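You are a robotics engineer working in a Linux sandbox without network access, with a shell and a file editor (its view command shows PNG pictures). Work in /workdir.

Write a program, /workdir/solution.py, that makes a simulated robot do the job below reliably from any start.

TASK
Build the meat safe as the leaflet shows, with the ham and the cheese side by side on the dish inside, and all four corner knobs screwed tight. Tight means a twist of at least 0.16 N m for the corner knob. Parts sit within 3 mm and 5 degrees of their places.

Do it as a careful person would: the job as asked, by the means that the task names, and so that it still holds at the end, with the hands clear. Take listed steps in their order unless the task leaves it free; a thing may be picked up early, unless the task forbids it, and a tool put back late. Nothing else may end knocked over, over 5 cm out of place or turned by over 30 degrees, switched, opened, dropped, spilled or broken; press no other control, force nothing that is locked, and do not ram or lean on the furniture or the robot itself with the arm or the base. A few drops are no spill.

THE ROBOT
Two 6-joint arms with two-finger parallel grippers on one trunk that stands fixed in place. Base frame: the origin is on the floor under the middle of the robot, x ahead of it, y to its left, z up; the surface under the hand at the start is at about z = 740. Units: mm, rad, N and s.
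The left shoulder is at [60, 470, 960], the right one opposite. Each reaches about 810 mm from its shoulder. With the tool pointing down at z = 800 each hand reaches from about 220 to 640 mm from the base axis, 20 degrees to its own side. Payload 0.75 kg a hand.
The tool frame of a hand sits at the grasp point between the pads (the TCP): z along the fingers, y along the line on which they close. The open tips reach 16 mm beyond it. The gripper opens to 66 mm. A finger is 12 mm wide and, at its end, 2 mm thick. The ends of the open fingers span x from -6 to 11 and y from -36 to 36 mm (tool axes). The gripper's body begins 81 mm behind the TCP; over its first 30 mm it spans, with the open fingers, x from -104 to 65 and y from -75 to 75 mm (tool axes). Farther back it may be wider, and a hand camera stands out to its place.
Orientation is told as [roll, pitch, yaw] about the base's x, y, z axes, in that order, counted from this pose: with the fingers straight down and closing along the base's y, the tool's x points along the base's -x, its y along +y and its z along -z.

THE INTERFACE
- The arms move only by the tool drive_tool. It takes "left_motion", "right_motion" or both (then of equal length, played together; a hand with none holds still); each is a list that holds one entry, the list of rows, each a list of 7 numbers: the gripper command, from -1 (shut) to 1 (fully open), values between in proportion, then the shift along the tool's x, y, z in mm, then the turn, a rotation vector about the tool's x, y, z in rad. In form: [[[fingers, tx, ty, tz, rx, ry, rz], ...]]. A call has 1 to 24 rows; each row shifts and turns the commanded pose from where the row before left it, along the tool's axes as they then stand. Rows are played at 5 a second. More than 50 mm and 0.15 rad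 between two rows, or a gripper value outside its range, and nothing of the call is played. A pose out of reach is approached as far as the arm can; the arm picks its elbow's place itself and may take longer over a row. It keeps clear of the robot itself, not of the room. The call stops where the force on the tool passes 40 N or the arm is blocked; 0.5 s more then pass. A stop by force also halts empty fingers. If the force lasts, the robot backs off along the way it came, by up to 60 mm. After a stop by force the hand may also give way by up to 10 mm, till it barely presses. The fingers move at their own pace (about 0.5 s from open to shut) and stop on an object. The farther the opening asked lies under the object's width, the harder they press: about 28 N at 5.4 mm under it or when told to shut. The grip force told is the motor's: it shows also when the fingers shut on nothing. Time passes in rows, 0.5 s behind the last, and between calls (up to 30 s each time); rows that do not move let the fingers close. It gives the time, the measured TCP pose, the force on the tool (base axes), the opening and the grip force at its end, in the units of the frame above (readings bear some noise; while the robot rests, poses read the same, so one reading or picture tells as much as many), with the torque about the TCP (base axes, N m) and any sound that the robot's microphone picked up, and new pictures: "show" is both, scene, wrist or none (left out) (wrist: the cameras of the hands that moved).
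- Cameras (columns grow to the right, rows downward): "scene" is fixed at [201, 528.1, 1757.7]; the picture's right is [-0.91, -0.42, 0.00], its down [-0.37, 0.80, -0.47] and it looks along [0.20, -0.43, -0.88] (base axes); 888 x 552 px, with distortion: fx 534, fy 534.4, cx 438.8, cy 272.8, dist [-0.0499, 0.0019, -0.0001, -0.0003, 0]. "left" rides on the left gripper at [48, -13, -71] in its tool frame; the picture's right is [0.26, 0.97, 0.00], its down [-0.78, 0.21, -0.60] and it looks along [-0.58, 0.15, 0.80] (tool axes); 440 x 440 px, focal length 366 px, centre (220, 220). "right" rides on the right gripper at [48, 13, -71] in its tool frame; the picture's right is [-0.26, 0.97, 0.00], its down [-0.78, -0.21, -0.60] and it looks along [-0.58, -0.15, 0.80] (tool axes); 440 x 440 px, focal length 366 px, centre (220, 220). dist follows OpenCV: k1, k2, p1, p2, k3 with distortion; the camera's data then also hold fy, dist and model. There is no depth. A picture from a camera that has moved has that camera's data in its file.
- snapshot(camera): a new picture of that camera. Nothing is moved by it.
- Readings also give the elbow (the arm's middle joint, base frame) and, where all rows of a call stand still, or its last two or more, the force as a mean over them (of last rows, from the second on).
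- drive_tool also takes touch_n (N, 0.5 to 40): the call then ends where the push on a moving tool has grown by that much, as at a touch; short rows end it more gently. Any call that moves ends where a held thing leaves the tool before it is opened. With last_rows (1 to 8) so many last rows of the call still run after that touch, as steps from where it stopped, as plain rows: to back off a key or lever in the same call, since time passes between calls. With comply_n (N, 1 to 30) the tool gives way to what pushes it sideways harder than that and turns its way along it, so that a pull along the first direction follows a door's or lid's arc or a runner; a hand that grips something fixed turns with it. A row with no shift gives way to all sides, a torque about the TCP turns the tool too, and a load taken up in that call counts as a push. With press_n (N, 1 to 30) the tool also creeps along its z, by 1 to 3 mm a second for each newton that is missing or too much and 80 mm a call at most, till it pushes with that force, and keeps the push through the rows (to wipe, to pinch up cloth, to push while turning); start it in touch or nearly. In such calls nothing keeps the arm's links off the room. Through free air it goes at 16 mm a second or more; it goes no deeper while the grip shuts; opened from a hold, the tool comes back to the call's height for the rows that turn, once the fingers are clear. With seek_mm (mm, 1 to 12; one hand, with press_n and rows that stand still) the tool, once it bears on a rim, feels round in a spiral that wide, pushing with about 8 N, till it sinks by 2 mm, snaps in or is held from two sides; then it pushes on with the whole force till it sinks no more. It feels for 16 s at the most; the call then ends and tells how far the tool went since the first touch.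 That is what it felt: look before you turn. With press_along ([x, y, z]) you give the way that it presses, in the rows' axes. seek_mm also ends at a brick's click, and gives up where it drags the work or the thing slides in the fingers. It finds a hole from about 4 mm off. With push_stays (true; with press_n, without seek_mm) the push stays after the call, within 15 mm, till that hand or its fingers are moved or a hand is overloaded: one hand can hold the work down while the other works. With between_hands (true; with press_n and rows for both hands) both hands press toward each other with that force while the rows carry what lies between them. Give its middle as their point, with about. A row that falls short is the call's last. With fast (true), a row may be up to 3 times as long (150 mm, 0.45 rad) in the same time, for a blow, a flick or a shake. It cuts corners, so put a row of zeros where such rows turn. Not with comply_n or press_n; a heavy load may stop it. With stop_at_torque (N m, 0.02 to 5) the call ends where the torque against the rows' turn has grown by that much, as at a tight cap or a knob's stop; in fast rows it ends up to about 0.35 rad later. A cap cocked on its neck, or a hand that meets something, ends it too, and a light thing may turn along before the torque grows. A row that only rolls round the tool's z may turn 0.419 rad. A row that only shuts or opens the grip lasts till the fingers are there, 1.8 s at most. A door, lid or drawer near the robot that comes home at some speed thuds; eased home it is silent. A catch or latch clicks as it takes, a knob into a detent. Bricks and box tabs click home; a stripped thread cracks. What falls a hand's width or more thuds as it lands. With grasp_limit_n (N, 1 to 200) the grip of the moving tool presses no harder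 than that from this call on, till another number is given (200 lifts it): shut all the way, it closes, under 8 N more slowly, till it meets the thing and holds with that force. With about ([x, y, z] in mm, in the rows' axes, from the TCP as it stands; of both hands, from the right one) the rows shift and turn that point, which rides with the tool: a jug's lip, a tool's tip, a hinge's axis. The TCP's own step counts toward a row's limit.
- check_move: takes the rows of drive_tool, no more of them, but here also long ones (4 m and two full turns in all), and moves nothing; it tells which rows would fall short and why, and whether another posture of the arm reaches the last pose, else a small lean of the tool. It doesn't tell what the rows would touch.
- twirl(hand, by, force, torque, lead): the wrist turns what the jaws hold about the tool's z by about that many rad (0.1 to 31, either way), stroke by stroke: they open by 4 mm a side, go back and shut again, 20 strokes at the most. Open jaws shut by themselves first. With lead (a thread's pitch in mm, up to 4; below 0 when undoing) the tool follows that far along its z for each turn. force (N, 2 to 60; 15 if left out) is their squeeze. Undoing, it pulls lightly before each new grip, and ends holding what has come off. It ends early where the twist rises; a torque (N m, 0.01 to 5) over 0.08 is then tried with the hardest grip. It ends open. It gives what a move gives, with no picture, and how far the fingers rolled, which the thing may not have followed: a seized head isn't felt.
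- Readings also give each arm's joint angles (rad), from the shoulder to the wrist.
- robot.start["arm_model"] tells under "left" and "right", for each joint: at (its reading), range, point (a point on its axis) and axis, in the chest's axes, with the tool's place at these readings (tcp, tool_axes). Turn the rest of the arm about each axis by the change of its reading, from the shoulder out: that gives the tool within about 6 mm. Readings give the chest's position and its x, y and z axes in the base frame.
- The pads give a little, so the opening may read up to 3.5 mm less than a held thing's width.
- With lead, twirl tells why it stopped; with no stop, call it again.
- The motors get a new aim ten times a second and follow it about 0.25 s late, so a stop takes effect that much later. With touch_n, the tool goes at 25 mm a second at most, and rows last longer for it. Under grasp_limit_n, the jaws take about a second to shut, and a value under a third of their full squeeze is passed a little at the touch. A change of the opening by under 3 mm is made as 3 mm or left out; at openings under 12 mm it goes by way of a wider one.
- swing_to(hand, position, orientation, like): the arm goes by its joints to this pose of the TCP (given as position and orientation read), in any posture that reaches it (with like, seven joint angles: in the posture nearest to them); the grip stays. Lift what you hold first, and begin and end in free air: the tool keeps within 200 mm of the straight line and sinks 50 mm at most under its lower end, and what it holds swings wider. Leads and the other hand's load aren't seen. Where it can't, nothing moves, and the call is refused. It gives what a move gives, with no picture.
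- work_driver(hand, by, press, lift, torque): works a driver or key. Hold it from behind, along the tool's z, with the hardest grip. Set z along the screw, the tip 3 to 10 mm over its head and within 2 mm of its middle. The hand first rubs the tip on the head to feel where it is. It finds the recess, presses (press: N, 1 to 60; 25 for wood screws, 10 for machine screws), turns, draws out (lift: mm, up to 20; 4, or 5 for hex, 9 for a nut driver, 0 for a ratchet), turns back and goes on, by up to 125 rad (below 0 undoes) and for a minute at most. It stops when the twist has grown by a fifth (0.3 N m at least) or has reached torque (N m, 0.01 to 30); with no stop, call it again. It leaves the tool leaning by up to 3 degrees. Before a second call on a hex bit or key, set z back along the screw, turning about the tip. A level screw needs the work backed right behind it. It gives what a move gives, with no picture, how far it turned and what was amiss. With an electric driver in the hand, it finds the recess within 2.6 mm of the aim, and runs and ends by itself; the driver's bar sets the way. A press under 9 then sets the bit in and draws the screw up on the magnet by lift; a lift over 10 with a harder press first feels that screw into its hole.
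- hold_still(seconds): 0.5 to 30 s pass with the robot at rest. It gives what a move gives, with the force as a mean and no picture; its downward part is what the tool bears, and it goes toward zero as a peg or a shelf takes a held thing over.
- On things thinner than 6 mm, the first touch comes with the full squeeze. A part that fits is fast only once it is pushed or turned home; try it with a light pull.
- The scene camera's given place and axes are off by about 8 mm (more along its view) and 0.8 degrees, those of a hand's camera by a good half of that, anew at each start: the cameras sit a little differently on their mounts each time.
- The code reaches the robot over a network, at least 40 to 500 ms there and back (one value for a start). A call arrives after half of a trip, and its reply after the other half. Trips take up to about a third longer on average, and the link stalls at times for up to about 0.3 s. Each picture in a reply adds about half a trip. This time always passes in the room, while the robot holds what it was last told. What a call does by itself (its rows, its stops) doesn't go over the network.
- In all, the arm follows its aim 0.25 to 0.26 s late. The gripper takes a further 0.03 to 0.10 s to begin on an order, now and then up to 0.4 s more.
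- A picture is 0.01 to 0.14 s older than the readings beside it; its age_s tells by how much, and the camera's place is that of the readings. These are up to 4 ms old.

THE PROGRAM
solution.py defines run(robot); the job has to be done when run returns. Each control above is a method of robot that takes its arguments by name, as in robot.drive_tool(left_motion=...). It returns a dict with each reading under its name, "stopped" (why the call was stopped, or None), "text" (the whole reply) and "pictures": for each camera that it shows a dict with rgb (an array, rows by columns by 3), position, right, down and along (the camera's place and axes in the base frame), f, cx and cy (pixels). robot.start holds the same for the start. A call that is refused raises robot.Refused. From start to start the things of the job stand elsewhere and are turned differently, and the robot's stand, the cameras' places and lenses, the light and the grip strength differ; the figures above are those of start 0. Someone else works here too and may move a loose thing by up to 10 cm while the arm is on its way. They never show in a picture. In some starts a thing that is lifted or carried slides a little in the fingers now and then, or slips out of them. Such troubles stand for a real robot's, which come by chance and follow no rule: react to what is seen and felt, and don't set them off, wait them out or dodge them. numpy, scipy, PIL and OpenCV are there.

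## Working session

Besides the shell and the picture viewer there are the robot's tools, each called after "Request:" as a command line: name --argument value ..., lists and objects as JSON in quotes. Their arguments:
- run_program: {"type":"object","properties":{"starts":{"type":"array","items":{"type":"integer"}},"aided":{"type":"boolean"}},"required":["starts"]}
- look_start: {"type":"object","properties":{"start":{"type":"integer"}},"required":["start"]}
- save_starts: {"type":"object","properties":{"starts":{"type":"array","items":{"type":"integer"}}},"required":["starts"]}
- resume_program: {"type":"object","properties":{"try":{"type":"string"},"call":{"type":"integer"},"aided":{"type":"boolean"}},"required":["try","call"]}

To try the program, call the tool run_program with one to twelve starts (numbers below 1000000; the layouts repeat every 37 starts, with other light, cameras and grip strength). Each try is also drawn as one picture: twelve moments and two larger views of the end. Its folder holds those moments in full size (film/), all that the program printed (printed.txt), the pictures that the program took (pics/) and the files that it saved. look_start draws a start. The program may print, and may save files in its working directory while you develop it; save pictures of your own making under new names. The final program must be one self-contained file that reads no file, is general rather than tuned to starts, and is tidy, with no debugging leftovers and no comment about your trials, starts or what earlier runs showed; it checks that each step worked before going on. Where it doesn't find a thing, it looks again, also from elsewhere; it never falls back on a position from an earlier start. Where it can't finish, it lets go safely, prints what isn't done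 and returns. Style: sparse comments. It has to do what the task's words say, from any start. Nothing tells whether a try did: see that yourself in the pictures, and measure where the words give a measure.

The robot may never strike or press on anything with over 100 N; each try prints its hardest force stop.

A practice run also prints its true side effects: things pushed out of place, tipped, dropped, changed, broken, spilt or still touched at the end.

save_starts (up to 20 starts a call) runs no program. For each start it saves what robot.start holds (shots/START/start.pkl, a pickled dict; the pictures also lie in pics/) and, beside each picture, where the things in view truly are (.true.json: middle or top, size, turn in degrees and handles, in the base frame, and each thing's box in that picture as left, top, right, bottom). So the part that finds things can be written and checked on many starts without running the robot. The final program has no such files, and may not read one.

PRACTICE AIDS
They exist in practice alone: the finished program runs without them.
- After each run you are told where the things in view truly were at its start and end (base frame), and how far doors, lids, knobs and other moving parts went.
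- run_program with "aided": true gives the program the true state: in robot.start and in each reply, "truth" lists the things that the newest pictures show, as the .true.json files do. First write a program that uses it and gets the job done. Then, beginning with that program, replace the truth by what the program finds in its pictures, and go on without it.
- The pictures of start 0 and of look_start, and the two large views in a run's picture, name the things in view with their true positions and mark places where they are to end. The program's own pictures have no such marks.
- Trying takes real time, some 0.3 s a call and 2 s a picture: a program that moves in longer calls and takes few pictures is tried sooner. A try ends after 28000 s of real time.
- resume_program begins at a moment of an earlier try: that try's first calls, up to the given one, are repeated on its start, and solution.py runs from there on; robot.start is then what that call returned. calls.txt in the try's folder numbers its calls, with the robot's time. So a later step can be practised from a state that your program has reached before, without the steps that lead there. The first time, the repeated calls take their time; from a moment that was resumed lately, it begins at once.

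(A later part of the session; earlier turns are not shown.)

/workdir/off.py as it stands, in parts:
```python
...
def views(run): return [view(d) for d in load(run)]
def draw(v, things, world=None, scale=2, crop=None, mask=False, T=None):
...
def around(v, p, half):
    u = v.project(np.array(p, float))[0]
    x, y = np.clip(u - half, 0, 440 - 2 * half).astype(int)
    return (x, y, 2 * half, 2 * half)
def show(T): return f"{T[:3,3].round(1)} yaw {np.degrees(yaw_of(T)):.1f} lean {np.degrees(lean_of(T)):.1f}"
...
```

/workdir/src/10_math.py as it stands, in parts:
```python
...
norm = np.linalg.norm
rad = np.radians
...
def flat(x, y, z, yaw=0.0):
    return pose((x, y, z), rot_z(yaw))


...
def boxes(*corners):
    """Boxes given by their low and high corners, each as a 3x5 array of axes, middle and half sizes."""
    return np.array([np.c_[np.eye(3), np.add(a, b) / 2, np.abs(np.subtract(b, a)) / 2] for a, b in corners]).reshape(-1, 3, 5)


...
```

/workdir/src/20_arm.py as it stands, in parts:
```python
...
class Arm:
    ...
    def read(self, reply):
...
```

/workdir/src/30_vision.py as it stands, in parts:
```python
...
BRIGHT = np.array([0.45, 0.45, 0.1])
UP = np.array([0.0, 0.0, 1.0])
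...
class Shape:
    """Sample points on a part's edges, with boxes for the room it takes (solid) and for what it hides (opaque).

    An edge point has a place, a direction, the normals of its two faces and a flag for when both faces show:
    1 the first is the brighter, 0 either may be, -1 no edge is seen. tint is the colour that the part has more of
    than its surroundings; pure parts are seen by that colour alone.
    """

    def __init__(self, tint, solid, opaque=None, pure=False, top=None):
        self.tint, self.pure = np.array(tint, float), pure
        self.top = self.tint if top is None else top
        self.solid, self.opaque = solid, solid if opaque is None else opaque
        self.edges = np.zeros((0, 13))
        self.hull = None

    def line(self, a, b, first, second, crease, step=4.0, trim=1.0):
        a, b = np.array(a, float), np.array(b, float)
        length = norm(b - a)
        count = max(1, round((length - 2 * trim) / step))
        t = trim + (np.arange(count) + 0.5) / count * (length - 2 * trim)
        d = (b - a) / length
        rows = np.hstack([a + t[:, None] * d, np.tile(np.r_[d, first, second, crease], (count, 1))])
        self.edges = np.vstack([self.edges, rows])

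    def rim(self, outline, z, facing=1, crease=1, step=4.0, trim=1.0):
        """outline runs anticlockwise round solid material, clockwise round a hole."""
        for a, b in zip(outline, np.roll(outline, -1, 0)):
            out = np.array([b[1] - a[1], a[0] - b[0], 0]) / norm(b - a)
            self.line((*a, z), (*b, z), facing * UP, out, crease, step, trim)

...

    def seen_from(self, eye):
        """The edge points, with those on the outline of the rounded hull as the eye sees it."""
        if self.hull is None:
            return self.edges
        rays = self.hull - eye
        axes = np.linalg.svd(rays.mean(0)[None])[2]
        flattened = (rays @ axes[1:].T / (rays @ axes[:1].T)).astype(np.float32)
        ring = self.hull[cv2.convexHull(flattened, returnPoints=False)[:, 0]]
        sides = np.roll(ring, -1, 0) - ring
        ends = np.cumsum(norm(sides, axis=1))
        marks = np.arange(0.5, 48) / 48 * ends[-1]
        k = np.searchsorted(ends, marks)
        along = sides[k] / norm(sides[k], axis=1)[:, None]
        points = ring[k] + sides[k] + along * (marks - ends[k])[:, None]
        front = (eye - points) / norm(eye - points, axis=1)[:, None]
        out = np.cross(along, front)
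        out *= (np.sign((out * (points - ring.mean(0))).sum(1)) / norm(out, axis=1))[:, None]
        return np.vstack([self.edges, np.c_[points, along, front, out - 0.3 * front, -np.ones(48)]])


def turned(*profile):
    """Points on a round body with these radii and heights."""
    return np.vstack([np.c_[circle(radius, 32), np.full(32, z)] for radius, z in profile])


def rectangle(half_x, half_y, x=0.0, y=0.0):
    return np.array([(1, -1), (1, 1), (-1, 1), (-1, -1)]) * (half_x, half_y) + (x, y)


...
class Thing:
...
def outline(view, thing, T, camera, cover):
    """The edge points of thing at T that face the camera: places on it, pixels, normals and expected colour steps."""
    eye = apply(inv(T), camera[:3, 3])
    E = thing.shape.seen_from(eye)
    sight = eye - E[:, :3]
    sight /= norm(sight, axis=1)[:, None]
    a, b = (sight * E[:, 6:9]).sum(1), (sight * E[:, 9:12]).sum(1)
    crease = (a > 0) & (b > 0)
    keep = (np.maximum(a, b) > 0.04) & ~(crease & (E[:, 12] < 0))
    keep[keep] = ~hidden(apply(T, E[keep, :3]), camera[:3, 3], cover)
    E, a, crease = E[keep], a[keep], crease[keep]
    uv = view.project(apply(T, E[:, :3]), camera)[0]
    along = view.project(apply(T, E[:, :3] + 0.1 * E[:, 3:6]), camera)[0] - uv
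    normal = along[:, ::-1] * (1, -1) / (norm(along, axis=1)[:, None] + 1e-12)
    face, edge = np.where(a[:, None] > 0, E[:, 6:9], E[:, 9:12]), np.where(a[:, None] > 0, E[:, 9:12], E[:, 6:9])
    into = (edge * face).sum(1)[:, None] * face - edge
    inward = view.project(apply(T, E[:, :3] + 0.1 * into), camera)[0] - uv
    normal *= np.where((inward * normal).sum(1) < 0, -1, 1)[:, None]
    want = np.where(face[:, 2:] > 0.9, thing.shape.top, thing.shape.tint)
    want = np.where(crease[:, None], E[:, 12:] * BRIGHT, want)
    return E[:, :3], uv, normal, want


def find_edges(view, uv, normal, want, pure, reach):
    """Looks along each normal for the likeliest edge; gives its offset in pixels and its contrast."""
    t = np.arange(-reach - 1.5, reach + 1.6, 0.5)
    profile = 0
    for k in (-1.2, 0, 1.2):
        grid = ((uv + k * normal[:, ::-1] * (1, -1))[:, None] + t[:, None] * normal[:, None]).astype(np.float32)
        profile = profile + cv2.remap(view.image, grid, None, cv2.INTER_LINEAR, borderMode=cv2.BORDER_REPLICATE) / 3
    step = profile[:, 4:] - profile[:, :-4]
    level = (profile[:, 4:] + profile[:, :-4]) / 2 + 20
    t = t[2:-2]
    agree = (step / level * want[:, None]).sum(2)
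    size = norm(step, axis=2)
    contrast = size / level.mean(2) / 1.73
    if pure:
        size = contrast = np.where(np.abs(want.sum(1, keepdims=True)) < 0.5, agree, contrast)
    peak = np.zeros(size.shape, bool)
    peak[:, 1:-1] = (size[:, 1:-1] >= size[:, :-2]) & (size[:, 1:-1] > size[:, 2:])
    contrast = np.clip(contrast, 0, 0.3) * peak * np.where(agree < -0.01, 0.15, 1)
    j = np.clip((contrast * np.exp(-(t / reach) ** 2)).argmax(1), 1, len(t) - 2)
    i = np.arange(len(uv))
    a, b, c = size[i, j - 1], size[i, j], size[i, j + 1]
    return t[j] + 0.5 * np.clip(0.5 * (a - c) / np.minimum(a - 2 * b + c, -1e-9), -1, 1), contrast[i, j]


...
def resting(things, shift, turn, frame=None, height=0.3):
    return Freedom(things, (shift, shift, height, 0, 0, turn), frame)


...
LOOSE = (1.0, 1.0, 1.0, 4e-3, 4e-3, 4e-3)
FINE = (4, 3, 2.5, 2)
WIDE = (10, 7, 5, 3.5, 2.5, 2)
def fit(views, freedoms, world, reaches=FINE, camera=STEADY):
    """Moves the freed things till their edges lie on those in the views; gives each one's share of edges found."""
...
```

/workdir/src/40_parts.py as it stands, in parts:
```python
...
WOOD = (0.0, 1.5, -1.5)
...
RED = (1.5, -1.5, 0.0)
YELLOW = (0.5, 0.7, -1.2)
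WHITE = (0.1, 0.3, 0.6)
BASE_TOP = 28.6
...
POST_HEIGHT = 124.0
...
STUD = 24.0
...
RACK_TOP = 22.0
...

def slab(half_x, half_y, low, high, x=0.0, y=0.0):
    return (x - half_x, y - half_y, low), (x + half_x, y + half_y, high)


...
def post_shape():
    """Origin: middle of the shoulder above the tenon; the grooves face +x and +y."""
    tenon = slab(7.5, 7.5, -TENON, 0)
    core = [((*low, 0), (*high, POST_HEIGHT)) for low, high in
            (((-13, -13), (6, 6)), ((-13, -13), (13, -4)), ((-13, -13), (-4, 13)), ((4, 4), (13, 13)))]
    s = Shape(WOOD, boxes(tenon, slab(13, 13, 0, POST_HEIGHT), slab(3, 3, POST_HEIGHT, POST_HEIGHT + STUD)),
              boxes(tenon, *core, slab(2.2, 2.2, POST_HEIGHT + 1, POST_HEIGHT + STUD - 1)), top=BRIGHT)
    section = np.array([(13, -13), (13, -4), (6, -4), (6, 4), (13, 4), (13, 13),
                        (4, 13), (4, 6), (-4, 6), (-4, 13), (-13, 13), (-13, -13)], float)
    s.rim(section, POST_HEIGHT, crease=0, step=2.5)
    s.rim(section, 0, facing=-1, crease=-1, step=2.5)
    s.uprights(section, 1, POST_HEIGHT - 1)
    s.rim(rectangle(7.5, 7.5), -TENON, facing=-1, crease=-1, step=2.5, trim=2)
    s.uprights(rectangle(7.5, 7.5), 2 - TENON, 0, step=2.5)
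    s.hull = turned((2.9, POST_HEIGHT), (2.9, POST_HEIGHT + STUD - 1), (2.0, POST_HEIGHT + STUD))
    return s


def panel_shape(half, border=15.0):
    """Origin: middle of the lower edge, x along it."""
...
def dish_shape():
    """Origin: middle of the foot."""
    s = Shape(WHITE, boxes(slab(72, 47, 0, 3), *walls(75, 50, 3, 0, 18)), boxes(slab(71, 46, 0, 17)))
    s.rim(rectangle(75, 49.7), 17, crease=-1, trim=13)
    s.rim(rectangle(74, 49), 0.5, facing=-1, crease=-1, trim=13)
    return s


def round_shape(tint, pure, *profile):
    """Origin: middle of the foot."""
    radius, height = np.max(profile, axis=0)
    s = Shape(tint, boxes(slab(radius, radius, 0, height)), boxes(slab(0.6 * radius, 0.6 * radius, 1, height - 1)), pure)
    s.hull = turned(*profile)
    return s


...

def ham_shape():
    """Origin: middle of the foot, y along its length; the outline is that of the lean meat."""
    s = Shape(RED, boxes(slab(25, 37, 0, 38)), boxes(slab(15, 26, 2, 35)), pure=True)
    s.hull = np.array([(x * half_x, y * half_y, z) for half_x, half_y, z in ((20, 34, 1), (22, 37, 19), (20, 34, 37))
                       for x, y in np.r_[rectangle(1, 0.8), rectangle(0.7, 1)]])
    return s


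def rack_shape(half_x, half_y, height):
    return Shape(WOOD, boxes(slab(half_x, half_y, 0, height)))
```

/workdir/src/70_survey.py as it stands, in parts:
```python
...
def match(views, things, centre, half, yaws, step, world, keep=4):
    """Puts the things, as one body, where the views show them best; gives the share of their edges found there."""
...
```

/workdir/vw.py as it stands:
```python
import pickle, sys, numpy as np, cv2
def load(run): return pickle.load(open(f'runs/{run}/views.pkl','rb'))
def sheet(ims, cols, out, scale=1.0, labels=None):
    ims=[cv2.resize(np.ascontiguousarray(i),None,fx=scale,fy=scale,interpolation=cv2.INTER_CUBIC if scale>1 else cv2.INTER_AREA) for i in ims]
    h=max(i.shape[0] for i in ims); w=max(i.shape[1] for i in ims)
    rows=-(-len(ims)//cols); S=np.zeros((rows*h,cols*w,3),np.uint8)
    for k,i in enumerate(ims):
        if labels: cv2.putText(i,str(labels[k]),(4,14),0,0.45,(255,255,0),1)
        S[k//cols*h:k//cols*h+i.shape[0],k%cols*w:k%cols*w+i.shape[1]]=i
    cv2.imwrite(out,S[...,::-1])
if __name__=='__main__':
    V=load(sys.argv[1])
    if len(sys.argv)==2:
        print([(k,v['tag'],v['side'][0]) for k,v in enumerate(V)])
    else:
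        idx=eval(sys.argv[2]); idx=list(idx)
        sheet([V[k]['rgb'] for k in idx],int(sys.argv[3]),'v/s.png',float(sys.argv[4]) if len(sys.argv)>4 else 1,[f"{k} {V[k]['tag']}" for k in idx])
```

Request:
run_program --starts '[0,9,13,17]' --aided true

```text
start 0: the program ran to its end; ended at 260 s after 87 calls; force stops 0; side effects: none; picture: runs/015_start0/film.png
truly, at the start (base frame, mm): safe base middle [375.0, 69.0, 754.0], turned -88.0 degrees; larder dish middle [608.0, 68.0, 749.0], turned -82.0 degrees; piece of ham middle [635.0, -78.0, 759.0], turned -5.0 degrees; small cheese middle [608.0, -222.0, 758.0], turned -171.0 degrees; corner post middle [359.0, 231.0, 829.0], turned -90.0 degrees; corner post middle [419.0, 231.0, 829.0], turned -180.0 degrees; corner post middle [479.0, 231.0, 829.0], turned -90.0 degrees; corner post middle [539.0, 231.0, 829.0], turned 0.0 degrees; long mesh panel middle [435.0, 438.0, 810.0], turned 2.0 degrees; short mesh panel middle [437.0, 390.0, 810.0], turned 2.0 degrees; long mesh panel middle [439.0, 342.0, 810.0], turned 2.0 degrees; short mesh panel middle [441.0, 294.0, 810.0], turned 2.0 degrees; top frame middle [383.0, -214.0, 746.0], turned -98.0 degrees; mesh lid middle [621.0, -412.0, 759.0], turned 39.0 degrees; corner knob middle [346.0, -374.0, 750.0], turned 147.0 degrees; corner knob middle [277.0, -401.0, 750.0], turned -40.0 degrees
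truly, at the end (base frame, mm): safe base middle [375.0, 69.0, 754.0], turned -88.0 degrees; larder dish middle [608.0, 68.0, 749.0], turned -82.0 degrees; piece of ham middle [635.0, -78.0, 759.0], turned -5.0 degrees; small cheese middle [608.0, -222.0, 758.0], turned -171.0 degrees; corner post middle [359.0, 231.0, 829.0], turned -90.0 degrees; corner post middle [419.0, 231.0, 829.0], turned -180.0 degrees; corner post middle [479.0, 231.0, 829.0], turned -90.0 degrees; corner post middle [539.0, 231.0, 829.0], turned 0.0 degrees; long mesh panel middle [435.0, 438.0, 810.0], turned 2.0 degrees; short mesh panel middle [437.0, 390.0, 810.0], turned 2.0 degrees; long mesh panel middle [439.0, 342.0, 810.0], turned 2.0 degrees; short mesh panel middle [441.0, 294.0, 810.0], turned 2.0 degrees; top frame middle [383.0, -214.0, 746.0], turned -98.0 degrees; mesh lid middle [621.0, -412.0, 759.0], turned 39.0 degrees; corner knob middle [346.0, -374.0, 750.0], turned 147.0 degrees; corner knob middle [277.0, -401.0, 750.0], turned -40.0 degrees
  match top frame [21, 22] 1.0 [ 393.3 -210.4  752.1] yaw 82.2 lean 0.0 2.4s
  match knob [23, 24] 1.0 [ 289.1 -401.   740. ] yaw 1.1 lean 0.0 0.5s
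  match knob [23, 24] 1.0 [ 481.6 -382.5  740. ] yaw 0.3 lean 0.0 0.3s
  match knob [23, 24] 1.0 [ 486.5 -452.2  740. ] yaw 1.8 lean 0.0 0.3s
  match knob [23, 24] 0.99 [ 358.6 -373.2  740. ] yaw -12.0 lean 0.0 0.2s
  match lid [25, 26] 1.0 [ 633.4 -407.4  746.1] yaw 39.3 lean 0.0 2.4s
  match cheese [27, 28] 0.9 [ 620.3 -217.5  740. ] yaw 5.8 lean 0.0 0.3s
  match ham [27, 28] 0.78 [641.1 -72.9 739.9] yaw 175.6 lean 0.0 0.6s
  match dish [29, 30] 1.0 [618.2  75.1 739.9] yaw 98.7 lean 0.0 1.5s
  match post [31, 32] 0.38 [358.8 233.3 761.9] yaw 2.3 lean 0.0 5.0s
  match post [31, 32, 33] 0.37 [357.8 233.4 762. ] yaw 1.2 lean 0.0 6.3s
  match post [31, 32, 33, 34] 0.34 [357.8 233.9 762.1] yaw 0.9 lean 0.0 7.8s
  match post [31, 32, 33, 34, 35] 0.38 [372.  233.8 762. ] yaw 0.9 lean 0.0 12.2s
  match post [32, 33, 34, 35, 36] 0.38 [371.7 232.9 762. ] yaw 1.0 lean 0.0 11.0s
FAILED the post is not to be seen
[1.47 1.14 1.   1.95 1.92 1.85 1.23 1.36 0.38 1.46 2.05 1.12 3.85 1.82 3.   1.29 2.15 4.27 2.43 2.4 ]

start 9: the program ran to its end; ended at 328 s after 91 calls; force stops 0; side effects: none; picture: runs/015_start9/film.png
truly, at the start (base frame, mm): safe base middle [479.0, -91.0, 754.0], turned -85.0 degrees; larder dish middle [663.0, -66.0, 749.0], turned 99.0 degrees; piece of ham middle [612.0, -271.0, 759.0], turned 96.0 degrees; small cheese middle [610.0, -367.0, 758.0], turned -3.0 degrees; corner post middle [388.0, 97.0, 829.0], turned -92.0 degrees; corner post middle [448.0, 96.0, 829.0], turned 178.0 degrees; corner post middle [508.0, 94.0, 829.0], turned -92.0 degrees; corner post middle [568.0, 93.0, 829.0], turned -2.0 degrees; long mesh panel middle [484.0, 326.0, 810.0], turned -17.0 degrees; short mesh panel middle [470.0, 280.0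, 810.0], turned -17.0 degrees; long mesh panel middle [456.0, 234.0, 810.0], turned -17.0 degrees; short mesh panel middle [443.0, 188.0, 810.0], turned -17.0 degrees; top frame middle [448.0, -369.0, 746.0], turned -83.0 degrees; mesh lid middle [679.0, -573.0, 759.0], turned -78.0 degrees; corner knob middle [381.0, -529.0, 750.0], turned 66.0 degrees; corner knob middle [527.0, -666.0, 750.0], turned 56.0 degrees
truly, at the end (base frame, mm): safe base middle [479.0, -91.0, 754.0], turned -85.0 degrees; larder dish middle [663.0, -66.0, 749.0], turned 99.0 degrees; piece of ham middle [612.0, -271.0, 759.0], turned 96.0 degrees; small cheese middle [610.0, -367.0, 758.0], turned -3.0 degrees; corner post middle [388.0, 97.0, 829.0], turned -92.0 degrees; corner post middle [448.0, 96.0, 829.0], turned 178.0 degrees; corner post middle [508.0, 94.0, 829.0], turned -92.0 degrees; corner post middle [568.0, 93.0, 829.0], turned -2.0 degrees; long mesh panel middle [484.0, 326.0, 810.0], turned -17.0 degrees; short mesh panel middle [470.0, 280.0, 810.0], turned -17.0 degrees; long mesh panel middle [456.0, 234.0, 810.0], turned -17.0 degrees; short mesh panel middle [443.0, 188.0, 810.0], turned -17.0 degrees; top frame middle [448.0, -369.0, 746.0], turned -83.0 degrees; mesh lid middle [679.0, -573.0, 759.0], turned -78.0 degrees; corner knob middle [381.0, -529.0, 750.0], turned 66.0 degrees; corner knob middle [527.0, -666.0, 750.0], turned 56.0 degrees
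  match top frame [21, 22] 1.0 [ 447.9 -367.   751.9] yaw 96.8 lean 0.0 2.1s
  match knob [23, 24] 0.98 [ 503.7 -572.7  740. ] yaw 13.2 lean 0.0 0.3s
  match knob [23, 24] 0.94 [ 528.  -665.3  740. ] yaw -8.8 lean 0.0 0.3s
  match knob [23, 24] 0.93 [ 558.1 -538.2  740. ] yaw -1.7 lean 0.0 0.3s
  match knob [23, 24] 0.82 [ 381.1 -528.4  740. ] yaw -6.9 lean 0.0 0.3s
  match lid [25, 26] 0.98 [ 678.8 -570.7  746.3] yaw 102.5 lean 0.0 2.8s
  match cheese [27, 28] 0.95 [ 611.6 -365.1  740.1] yaw -5.0 lean 0.0 0.2s
  match ham [27, 28] 0.61 [ 613.2 -272.4  740. ] yaw 96.3 lean 0.0 0.6s
  match dish [29, 30] 0.72 [670.4 -61.  739.9] yaw 99.1 lean 0.0 1.4s
  match post [31, 32] 0.44 [388.3 102.9 762.3] yaw -1.4 lean 0.0 4.7s
  match post [31, 32, 33] 0.65 [387.8  99.4 762.7] yaw -1.4 lean 0.0 6.8s
  match panel [34, 35] 0.58 [442.7 188.3 747.7] yaw -16.2 lean 0.0 8.9s
  match panel [34, 35, 36] 0.57 [443.7 189.  747.5] yaw -16.1 lean 0.0 10.0s
  match panel [34, 35, 36, 37] 0.57 [443.9 189.1 747.2] yaw -16.2 lean 0.0 12.1s
  match panel [34, 35, 36, 37, 38] 0.57 [443.5 189.5 746.9] yaw -16.3 lean 0.0 17.3s
  match panel [35, 36, 37, 38, 39] 0.56 [444.2 189.5 746.8] yaw -16.3 lean 0.0 15.6s
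FAILED the panel is not to be seen
[1.91 0.86 1.48 1.24 1.39 1.65 2.4  0.85 1.11 1.72 2.12 1.85 1.01 1.39 0.88 2.17 1.9  1.31 1.22 1.26]

start 13: the program ran to its end; ended at 333 s after 103 calls; force stops 0; side effects: none; picture: runs/015_start13/film.png
truly, at the start (base frame, mm): safe base middle [362.0, 60.0, 754.0], turned -89.0 degrees; larder dish middle [530.0, 72.0, 749.0], turned -99.0 degrees; piece of ham middle [532.0, -121.0, 759.0], turned -71.0 degrees; small cheese middle [649.0, -197.0, 758.0], turned -100.0 degrees; corner post middle [356.0, 244.0, 829.0], turned -98.0 degrees; corner post middle [415.0, 236.0, 829.0], turned 172.0 degrees; corner post middle [475.0, 228.0, 829.0], turned -98.0 degrees; corner post middle [534.0, 220.0, 829.0], turned -8.0 degrees; long mesh panel middle [476.0, 460.0, 810.0], turned 6.0 degrees; short mesh panel middle [481.0, 412.0, 810.0], turned 6.0 degrees; long mesh panel middle [487.0, 365.0, 810.0], turned 6.0 degrees; short mesh panel middle [492.0, 317.0, 810.0], turned 6.0 degrees; top frame middle [384.0, -273.0, 746.0], turned -176.0 degrees; mesh lid middle [688.0, -341.0, 759.0], turned 6.0 degrees; corner knob middle [420.0, -447.0, 750.0], turned 17.0 degrees; corner knob middle [367.0, -555.0, 750.0], turned -150.0 degrees
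truly, at the end (base frame, mm): safe base middle [362.0, 60.0, 754.0], turned -89.0 degrees; larder dish middle [530.0, 72.0, 749.0], turned -99.0 degrees; piece of ham middle [532.0, -121.0, 759.0], turned -71.0 degrees; small cheese middle [649.0, -197.0, 758.0], turned -100.0 degrees; corner post middle [356.0, 244.0, 829.0], turned -98.0 degrees; corner post middle [415.0, 236.0, 829.0], turned 172.0 degrees; corner post middle [475.0, 228.0, 829.0], turned -98.0 degrees; corner post middle [534.0, 220.0, 829.0], turned -8.0 degrees; long mesh panel middle [476.0, 460.0, 810.0], turned 6.0 degrees; short mesh panel middle [481.0, 412.0, 810.0], turned 6.0 degrees; long mesh panel middle [487.0, 365.0, 810.0], turned 6.0 degrees; short mesh panel middle [492.0, 317.0, 810.0], turned 6.0 degrees; top frame middle [384.0, -273.0, 746.0], turned -176.0 degrees; mesh lid middle [688.0, -341.0, 759.0], turned 6.0 degrees; corner knob middle [420.0, -447.0, 750.0], turned 17.0 degrees; corner knob middle [367.0, -555.0, 750.0], turned -150.0 degrees
  match top frame [21, 22] 1.0 [ 389.8 -268.3  751.9] yaw 5.0 lean 0.0 1.7s
  match knob [23, 24] 1.0 [ 427.6 -442.6  740. ] yaw -1.2 lean 0.0 0.4s
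  match knob [23, 24] 0.97 [ 375.2 -477.4  740. ] yaw -0.3 lean 0.0 0.3s
  match knob [23, 24] 0.97 [ 525.2 -434.9  740. ] yaw -4.7 lean 0.0 0.3s
  match knob [23, 24] 0.96 [ 375.2 -551.3  740. ] yaw -0.2 lean 0.0 0.2s
  match lid [25, 26] 0.99 [ 693.9 -335.   746.1] yaw 6.4 lean 0.0 2.8s
  match cheese [27, 28] 0.91 [ 655.8 -189.2  740. ] yaw -4.2 lean 0.0 0.3s
  match ham [27, 28] 0.58 [ 533.5 -113.2  740. ] yaw 110.4 lean 0.0 0.6s
  match ham [27, 28, 29] 0.59 [ 533.7 -112.9  740. ] yaw 110.2 lean 0.0 0.8s
  match ham [27, 28, 29, 30] 0.54 [ 534.7 -113.   740. ] yaw 110.6 lean 0.0 1.3s
  match ham [27, 28, 29, 30, 31] 0.55 [ 535.2 -112.4  740.1] yaw -69.3 lean 0.0 1.7s
  match ham [28, 29, 30, 31, 32] 0.59 [ 535.7 -112.9  740.1] yaw 109.9 lean 0.0 1.4s
  match ham [29, 30, 31, 32, 33] 0.65 [ 536.1 -112.5  740. ] yaw 110.2 lean 0.0 1.3s
  match dish [34, 35] 1.0 [531.8  78.2 740.1] yaw 81.6 lean 0.0 1.3s
  match post [36, 37] 0.76 [356.5 247.9 762.3] yaw -7.0 lean 0.0 5.0s
  match panel [38, 39] 0.57 [492.2 321.3 748. ] yaw 6.7 lean 0.0 7.6s
  match panel [38, 39, 40] 0.53 [491.8 321.7 747.9] yaw 6.7 lean 0.0 9.9s
  match panel [38, 39, 40, 41] 0.53 [492.1 322.  747.9] yaw 6.7 lean 0.0 12.5s
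  match panel [38, 39, 40, 41, 42] 0.53 [491.7 322.  747.9] yaw 6.6 lean 0.0 17.3s
  match panel [39, 40, 41, 42, 43] 0.52 [491.9 322.5 747.9] yaw 6.5 lean 0.0 17.0s
FAILED the panel is not to be seen
[1.42 1.82 1.61 7.65 0.98 1.64 1.76 0.89 1.14 0.55 1.51 2.11 1.23 1.97 1.57 1.65 1.4  2.64 1.07 1.02]

start 17: the program ran to its end; ended at 250 s after 88 calls; force stops 0; side effects: none; picture: runs/015_start17/film.png
truly, at the start (base frame, mm): safe base middle [431.0, 105.0, 754.0], turned -83.0 degrees; larder dish middle [629.0, 106.0, 749.0], turned -87.0 degrees; piece of ham middle [662.0, -39.0, 759.0], turned 16.0 degrees; small cheese middle [571.0, -80.0, 758.0], turned -86.0 degrees; corner post middle [455.0, 300.0, 829.0], turned -87.0 degrees; corner post middle [515.0, 303.0, 829.0], turned -177.0 degrees; corner post middle [575.0, 306.0, 829.0], turned -87.0 degrees; corner post middle [635.0, 309.0, 829.0], turned 3.0 degrees; long mesh panel middle [491.0, 538.0, 810.0], turned -4.0 degrees; short mesh panel middle [488.0, 490.0, 810.0], turned -4.0 degrees; long mesh panel middle [484.0, 442.0, 810.0], turned -4.0 degrees; short mesh panel middle [480.0, 394.0, 810.0], turned -4.0 degrees; top frame middle [422.0, -167.0, 746.0], turned -96.0 degrees; mesh lid middle [708.0, -283.0, 759.0], turned -110.0 degrees; corner knob middle [440.0, -382.0, 750.0], turned 160.0 degrees; corner knob middle [411.0, -457.0, 750.0], turned -32.0 degrees
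truly, at the end (base frame, mm): safe base middle [431.0, 105.0, 754.0], turned -83.0 degrees; larder dish middle [629.0, 106.0, 749.0], turned -87.0 degrees; piece of ham middle [662.0, -39.0, 759.0], turned 16.0 degrees; small cheese middle [571.0, -80.0, 758.0], turned -86.0 degrees; corner post middle [455.0, 300.0, 829.0], turned -87.0 degrees; corner post middle [515.0, 303.0, 829.0], turned -177.0 degrees; corner post middle [575.0, 306.0, 829.0], turned -87.0 degrees; corner post middle [635.0, 309.0, 829.0], turned 3.0 degrees; long mesh panel middle [491.0, 538.0, 810.0], turned -4.0 degrees; short mesh panel middle [488.0, 490.0, 810.0], turned -4.0 degrees; long mesh panel middle [484.0, 442.0, 810.0], turned -4.0 degrees; short mesh panel middle [480.0, 394.0, 810.0], turned -4.0 degrees; top frame middle [422.0, -167.0, 746.0], turned -96.0 degrees; mesh lid middle [708.0, -283.0, 759.0], turned -110.0 degrees; corner knob middle [547.0, -347.0, 750.0], turned -82.0 degrees; post block middle [545.0, 305.0, 752.0], turned -87.0 degrees
  match top frame [21, 22] 1.0 [ 426.8 -163.7  751.9] yaw 83.6 lean 0.0 1.9s
  match knob [23, 24] 1.0 [ 444.9 -379.4  740. ] yaw -2.6 lean 0.0 0.4s
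  match knob [23, 24] 1.0 [ 409.6 -326.2  740. ] yaw 5.2 lean 0.0 0.3s
  match knob [23, 24] 0.99 [ 551.8 -345.   740. ] yaw -5.8 lean 0.0 0.3s
  match knob [23, 24] 0.97 [ 415.3 -453.8  740. ] yaw -6.8 lean 0.0 0.3s
  match lid [25, 26] 0.98 [ 713.1 -280.4  746.2] yaw 70.0 lean 0.0 2.9s
  match cheese [27, 28] 0.92 [578.  -75.9 740. ] yaw 0.6 lean 0.0 0.3s
  match ham [27, 28] 0.66 [664.8 -36.9 739.9] yaw 17.8 lean 0.0 0.7s
  match dish [29, 30] 1.0 [635.1 110.2 739.9] yaw 93.4 lean 0.0 1.6s
  match post [31, 32] 0.32 [402.2 305.1 761.9] yaw 5.0 lean 0.0 5.5s
  match post [31, 32, 33] 0.34 [460.1 322.1 762. ] yaw 0.2 lean 0.0 5.6s
  match post [31, 32, 33, 34] 0.32 [461.  322.1 762.1] yaw -0.0 lean 0.0 7.5s
  match post [31, 32, 33, 34, 35] 0.32 [460.8 321.8 762.3] yaw 0.1 lean 0.0 12.7s
  match post [32, 33, 34, 35, 36] 0.35 [458.7 310.2 761.9] yaw 3.3 lean 0.0 11.2s
FAILED the post is not to be seen
[1.12 1.42 1.94 2.77 2.97 5.24 2.25 2.32 1.95 1.43 2.08 5.29 3.78 2.16 3.41 2.31 1.58]
```

```bash
cd /workdir; cat > t2.py <<'EOF'
from off import *
ims=[]
for run,idx in (('015_start0',(31,32,33)),('015_start17',(31,32,33)),('015_start13',(38,39,40)),('015_start13',(27,28,29))):
    V=views(run); ims+=[V[i].rgb for i in idx]
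sheet(ims,6,'v/s.png',0.72)
EOF
python3 t2.py
```

```text
(no output)
```

View /workdir/v/s.png

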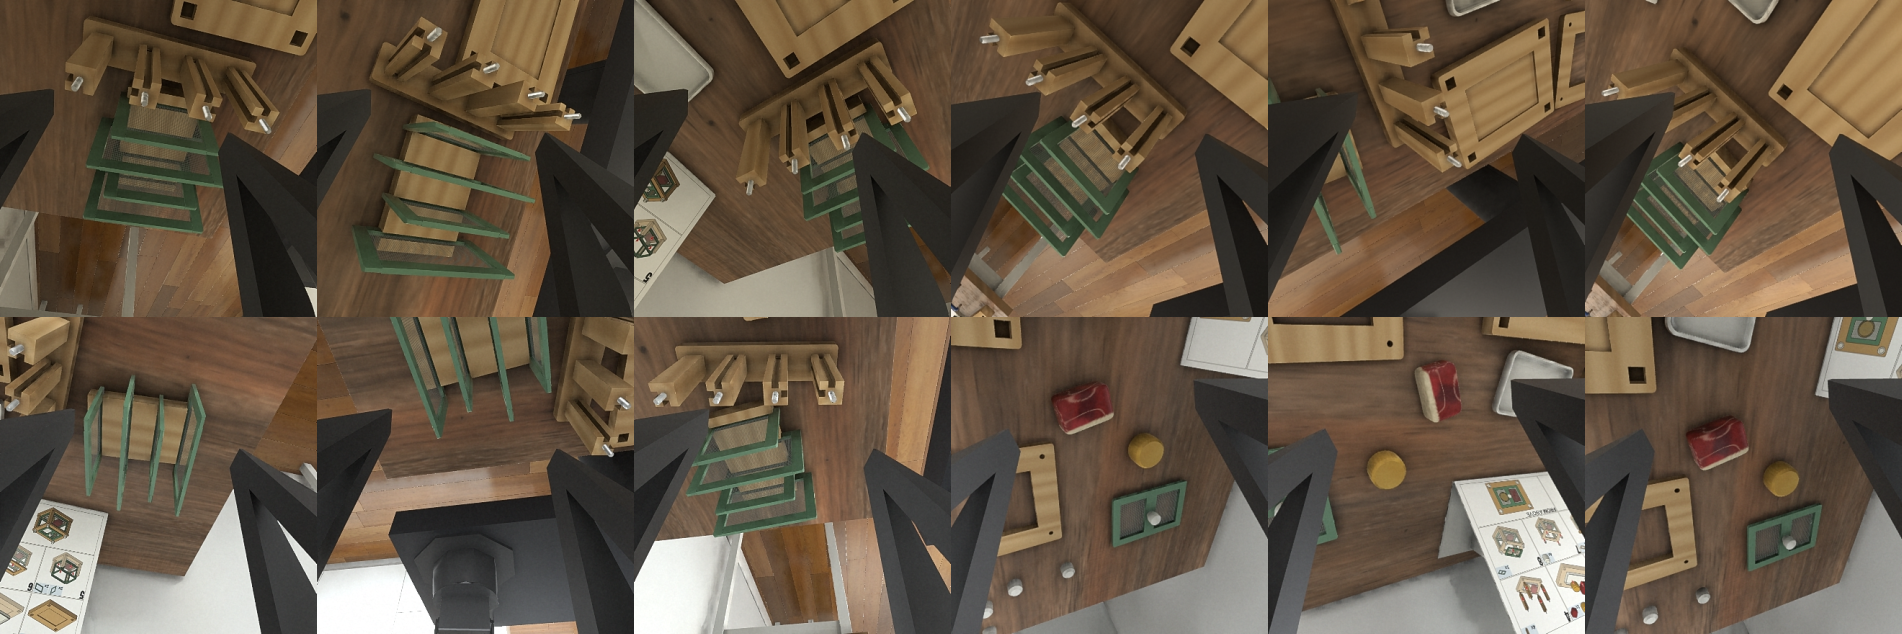

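```bash
cd /workdir; python3 - <<'EOF'
p='src/30_vision.py'; s=open(p).read()
s=s.replace("        self.hull = None\n","        self.hull, self.hull_tint = None, self.tint\n")
s=s.replace("out - 0.3 * front, -np.ones(48)]","out - 0.3 * front, np.full(48, -2)]")
s=s.replace("    want = np.where(crease[:, None]","    want = np.where(E[:, 12:] == -2, thing.shape.hull_tint, want)\n    want = np.where(crease[:, None]")
open(p,'w').write(s)
p='src/40_parts.py'; s=open(p).read()
s=s.replace("(2.0, POST_HEIGHT + STUD))\n","(2.0, POST_HEIGHT + STUD))\n    s.hull_tint = np.array(STEEL)\n").replace("WHITE = (","STEEL = (-0.6, 0.0, 1.0)\nWHITE = (")
s=s.replace('''    return Shape(WOOD, boxes(slab(half_x, half_y, 0, height)))
''','''    """Origin: middle of the foot."""
    s = Shape(WOOD, boxes(slab(half_x, half_y, 0, height)), top=BRIGHT)
    s.rim(rectangle(half_x, half_y), height, trim=6)
    return s
''')
open(p,'w').write(s)
EOF
cat > t2.py <<'EOF'
from off import *
ims=[]
V=views('015_start13')
ham=Thing('ham',ham_shape(),flat(535,-113,740,rad(110)))
print(fit(V[27:34],[resting([ham],5,0.1)],[],WIDE,LOOSE))
for i in range(27,33): ims.append(draw(V[i],[ham],scale=4,crop=around(V[i],ham.T[:3,3]+(0,0,19),55)))
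P=[Thing('p',panel_shape(h),flat(492,321.5,748,rad(6.7))@flat(0,48*k,0)) for k,h in enumerate((65,90,65,90))]
rack=Thing('r',rack_shape(55,94,25),flat(492,321.5,740,rad(6.7))@flat(0,72,0))
print(fit(V[38:44],[resting(P+[rack],5,0.1)],[],WIDE,LOOSE))
for i in (38,40,41): ims.append(draw(V[i],P+[rack],scale=2,crop=around(V[i],rack.T[:3,3]+(0,0,70),110)))
Q=[Thing('p',post_shape(),flat(356.5,247.9,762,rad(-7))@flat(60*k,0,0,rad(a))) for k,a in enumerate((-90,180,-90,0))]
rk=Thing('r',rack_shape(115,25,22),flat(356.5,247.9,740,rad(-7))@flat(90,0,0))
print(fit(V[36:38],[resting(Q+[rk],5,0.1)],[],WIDE,LOOSE))
for i in (36,37,40): ims.append(draw(V[i],Q+[rk],scale=2,crop=around(V[i],rk.T[:3,3]+(0,0,90),110)))
sheet(ims,4,'v/s.png',1)
EOF
python3 t2.py
```

```text
[np.float64(0.6084142394822006)]
[np.float64(0.6225806451612903), np.float64(0.586), np.float64(0.6438356164383562), np.float64(0.6429872495446266), np.float64(0.7593123209169055)]
[np.float64(0.8483754512635379), np.float64(0.8120481927710843), np.float64(0.8417085427135679), np.float64(0.9114391143911439), np.float64(0.9705882352941176)]
```

View /workdir/v/s.png

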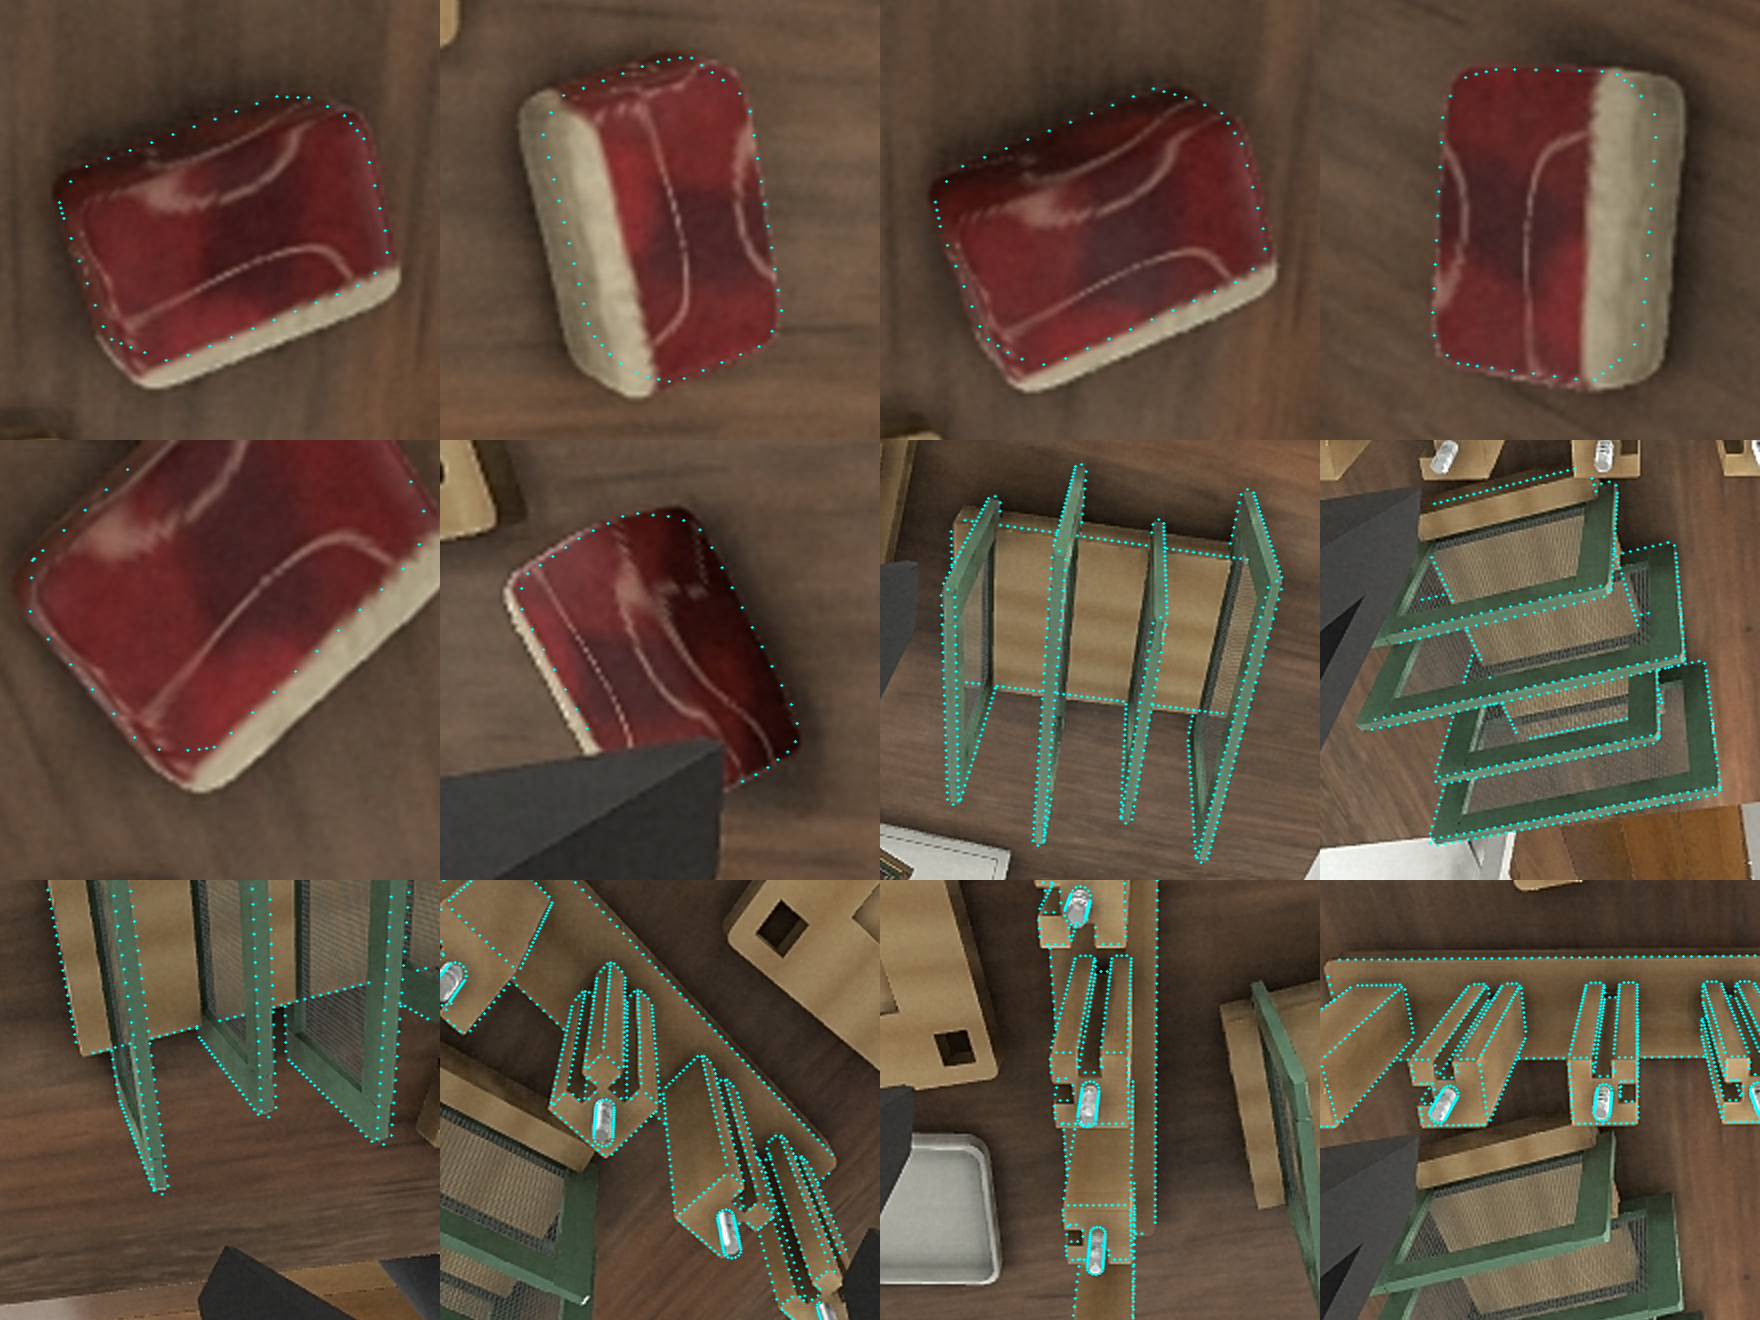

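```bash
cd /workdir; python3 - <<'EOF'
p='src/30_vision.py'; s=open(p).read()
s=s.replace("self.edges = np.zeros((0, 13))","self.edges = np.zeros((0, 16))")
s=s.replace("np.tile(np.r_[d, first, second, crease], (count, 1))","np.tile(np.r_[d, first, second, crease, tint], (count, 1))")
s=s.replace("        d = (b - a) / length\n","        d = (b - a) / length\n        tint = self.top if first[2] > 0.9 else self.tint\n")
s=s.replace("        self.hull, self.hull_tint = None, self.tint\n","        self.hulls = []\n")
a=s.index("    def seen_from"); b=s.index("def turned")
s=s[:a]+'''    def hull(self, points, tint, count=48):
        """A rounded part of the shape, whose outline depends on where it is seen from."""
        self.hulls.append((points, np.broadcast_to(tint, points.shape), count))

    def seen_from(self, eye):
        rows = [self.edges]
        for body, tints, count in self.hulls:
            rays = body - eye
            axes = np.linalg.svd(rays.mean(0)[None])[2]
            order = cv2.convexHull((rays @ axes[1:].T / (rays @ axes[:1].T)).astype(np.float32), returnPoints=False)[:, 0]
            ring = body[order]
            sides = np.roll(ring, -1, 0) - ring
            ends = np.cumsum(norm(sides, axis=1))
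            marks = np.arange(0.5, count) / count * ends[-1]
            k = np.searchsorted(ends, marks)
            along = sides[k] / norm(sides[k], axis=1)[:, None]
            points = ring[k] + sides[k] + along * (marks - ends[k])[:, None]
            front = (eye - points) / norm(eye - points, axis=1)[:, None]
            out = np.cross(along, front)
            out *= (np.sign((out * (points - ring.mean(0))).sum(1)) / norm(out, axis=1))[:, None]
            rows.append(np.c_[points, along, front, out - 0.3 * front, -np.ones(count), tints[order[k]]])
        return np.vstack(rows)


'''+s[b:]
a=s.index("    want = np.where(face[:, 2:] > 0.9"); b=s.index("    return E[:, :3], uv, normal, want")
s=s[:a]+'''    want = np.where(crease[:, None], E[:, 12:13] * BRIGHT, np.where(a[:, None] > 0, E[:, 13:], thing.shape.tint))
'''+s[b:]
s=s.replace("np.where(np.abs(want.sum(1, keepdims=True)) < 0.5, agree, contrast)","np.where(want.min(1, keepdims=True) < -1, agree, contrast)")
s=s.replace("""An edge point has a place, a direction, the normals of its two faces and a flag for when both faces show:
    1 the first is the brighter, 0 either may be, -1 no edge is seen. tint is the colour that the part has more of
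    than its surroundings; pure parts are seen by that colour alone.""","""An edge point has a place, a direction, the normals of its two faces, a flag for when both faces show (1 the
    first is the brighter, 0 either may be, -1 no edge is seen) and a tint: the colour that the part has more of
    than its surroundings. Pure parts are seen by that colour alone.""")
open(p,'w').write(s)
p='src/40_parts.py'; s=open(p).read()
s=s.replace('''    s.hull = turned((2.9, POST_HEIGHT), (2.9, POST_HEIGHT + STUD - 1), (2.0, POST_HEIGHT + STUD))
    s.hull_tint = np.array(STEEL)
''','''    s.hull(STUD_BODY, STEEL, 20)
''').replace("s.hull = turned(*profile)","s.hull(turned(*profile), tint)")
s=s.replace("\n\ndef slab(","STUD_BODY = turned((2.9, POST_HEIGHT), (2.9, POST_HEIGHT + STUD - 1), (2.0, POST_HEIGHT + STUD))\n\n\ndef slab(",1)
a=s.index("def ham_shape"); b=s.index("def rack_shape")
s=s[:a]+'''def ham_shape(p=(25, 37, 4, 4, 18)):
    """Origin: middle of the foot, y along its length, the fat toward +x."""
    s = Shape(RED, boxes(slab(25, 37, 0, 38)), boxes(slab(15, 26, 2, 33)), pure=True)
    ring = lambda x, y: [(a * u, b * v) for a in (-1, 1) for b in (-1, 1) for u, v in ((x, y - p[2]), (x - p[2], y))]
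    body = np.array([(*xy, z) for inset, z in ((p[3], 0), (0, 5), (0, 33), (p[3], 38)) for xy in ring(p[0] - inset, p[1] - inset)])
    s.hull(body, np.where(body[:, :1] > 0, np.where(np.abs(body[:, 1:2]) < p[1] - p[2] + 0.1, BRIGHT, 0), RED))
    s.line((p[4], -31, 38), (p[4], 31, 38), UP, (0.2, 0, -1), -1)
    return s


'''+s[b:]
s+='''

def post_row_shape():
    """The post rack with the studs of its four posts, which stand out better than wood on wood."""
    s = rack_shape(115, 25, RACK_TOP)
    for x in POST_ROW:
        s.hull(STUD_BODY + (x, 0, RACK_TOP), STEEL, 16)
        s.opaque = np.concatenate([s.opaque, boxes(slab(13, 13, RACK_TOP, RACK_TOP + POST_HEIGHT - 1, x))])
    return s
'''
s=s.replace("STUD_BODY =","POST_ROW = (-90, -30, 30, 90)\nPANEL_ROW = (-72, -24, 24, 72)\nSTUD_BODY =")
open(p,'w').write(s)
EOF
cat > t2.py <<'EOF'
from off import *
import time
D=[('015_start13',range(27,34),flat(535,-113,740,rad(110))),('015_start0',(27,28),flat(641,-73,740,rad(175.6))),('015_start9',(27,28),flat(613,-272,740,rad(96))),('015_start17',(27,28),flat(665,-37,740,rad(17.8)))]
D=[([views(r)[i] for i in idx],T) for r,idx,T in D]
E=[]
for V,T in D:
    sc=[]
    for a in (0,np.pi):
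        h=Thing('ham',ham_shape(),T@flat(0,0,0,a)); sc.append((fit(V,[resting([h],5,0.1)],[],WIDE,LOOSE)[0],h.T))
    print([s for s,_ in sc]); E.append((V,max(sc,key=lambda s:s[0])[1]))
def score(p):
    return np.mean([fit(V,[resting([Thing('h',ham_shape(p),T)],5,0.1)],[],FINE,LOOSE)[0] for V,T in E])
p=np.array((25,37,4,4,18.)); best=score(p)
for step in (1.5,1,0.5):
    for k in range(5):
        for d in (-step,step):
            q=p.copy(); q[k]+=d; s=score(q)
            if s>best: best,p=s,q
    print(p,best)
V,T=E[0]; h=Thing('h',ham_shape(p),T); fit(V,[resting([h],5,0.1)],[],FINE,LOOSE); print(show(h.T))
ims=[draw(v,[h],scale=4,crop=around(v,h.T[:3,3]+(0,0,19),55)) for v in V[:6]]
sheet(ims,6,'v/s.png',0.7)
for r,idx,c in (('015_start0',(31,32),(385,73)),('015_start17',(31,32),(436,108)),('015_start9',(31,32),(479,-89)),('015_start13',(36,37),(366,64))):
    V=views(r); row=Thing('row',post_row_shape(),flat(0,0,740)); t=time.time()
    print(match([V[i] for i in idx],[row],np.add(c,(80,190)),(150,100),rad(np.arange(-90,90,3)),5,[]),show(row.T@flat(-90,0,0)),time.time()-t)
EOF
python3 t2.py
```

```text
[np.float64(0.456575682382134), np.float64(0.6365853658536585)]
[np.float64(0.49206349206349204), np.float64(0.5714285714285714)]
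[np.float64(0.626984126984127), np.float64(0.4126984126984127)]
[np.float64(0.5555555555555556), np.float64(0.5634920634920635)]
[25.  35.5  4.   2.5 16.5] 0.7404665118079752
[25.  35.5  4.   2.5 15.5] 0.792479674796748
[24.5 36.   4.   2.5 15.5] 0.8007162214479288
[ 536.1 -116.2  740. ] yaw -70.4 lean 0.0
0.9333333333333333 [365.1 234.3 740. ] yaw 0.9 lean 0.0 4.58499550819397
0.9125475285171103 [460.8 304.5 740.1] yaw 2.6 lean 0.0 4.2701709270477295
0.8514285714285714 [388.2  98.8 740.1] yaw -1.4 lean 0.0 4.30075478553772
0.927710843373494 [356.7 248.2 740.1] yaw -7.1 lean 0.0 4.496443510055542
```

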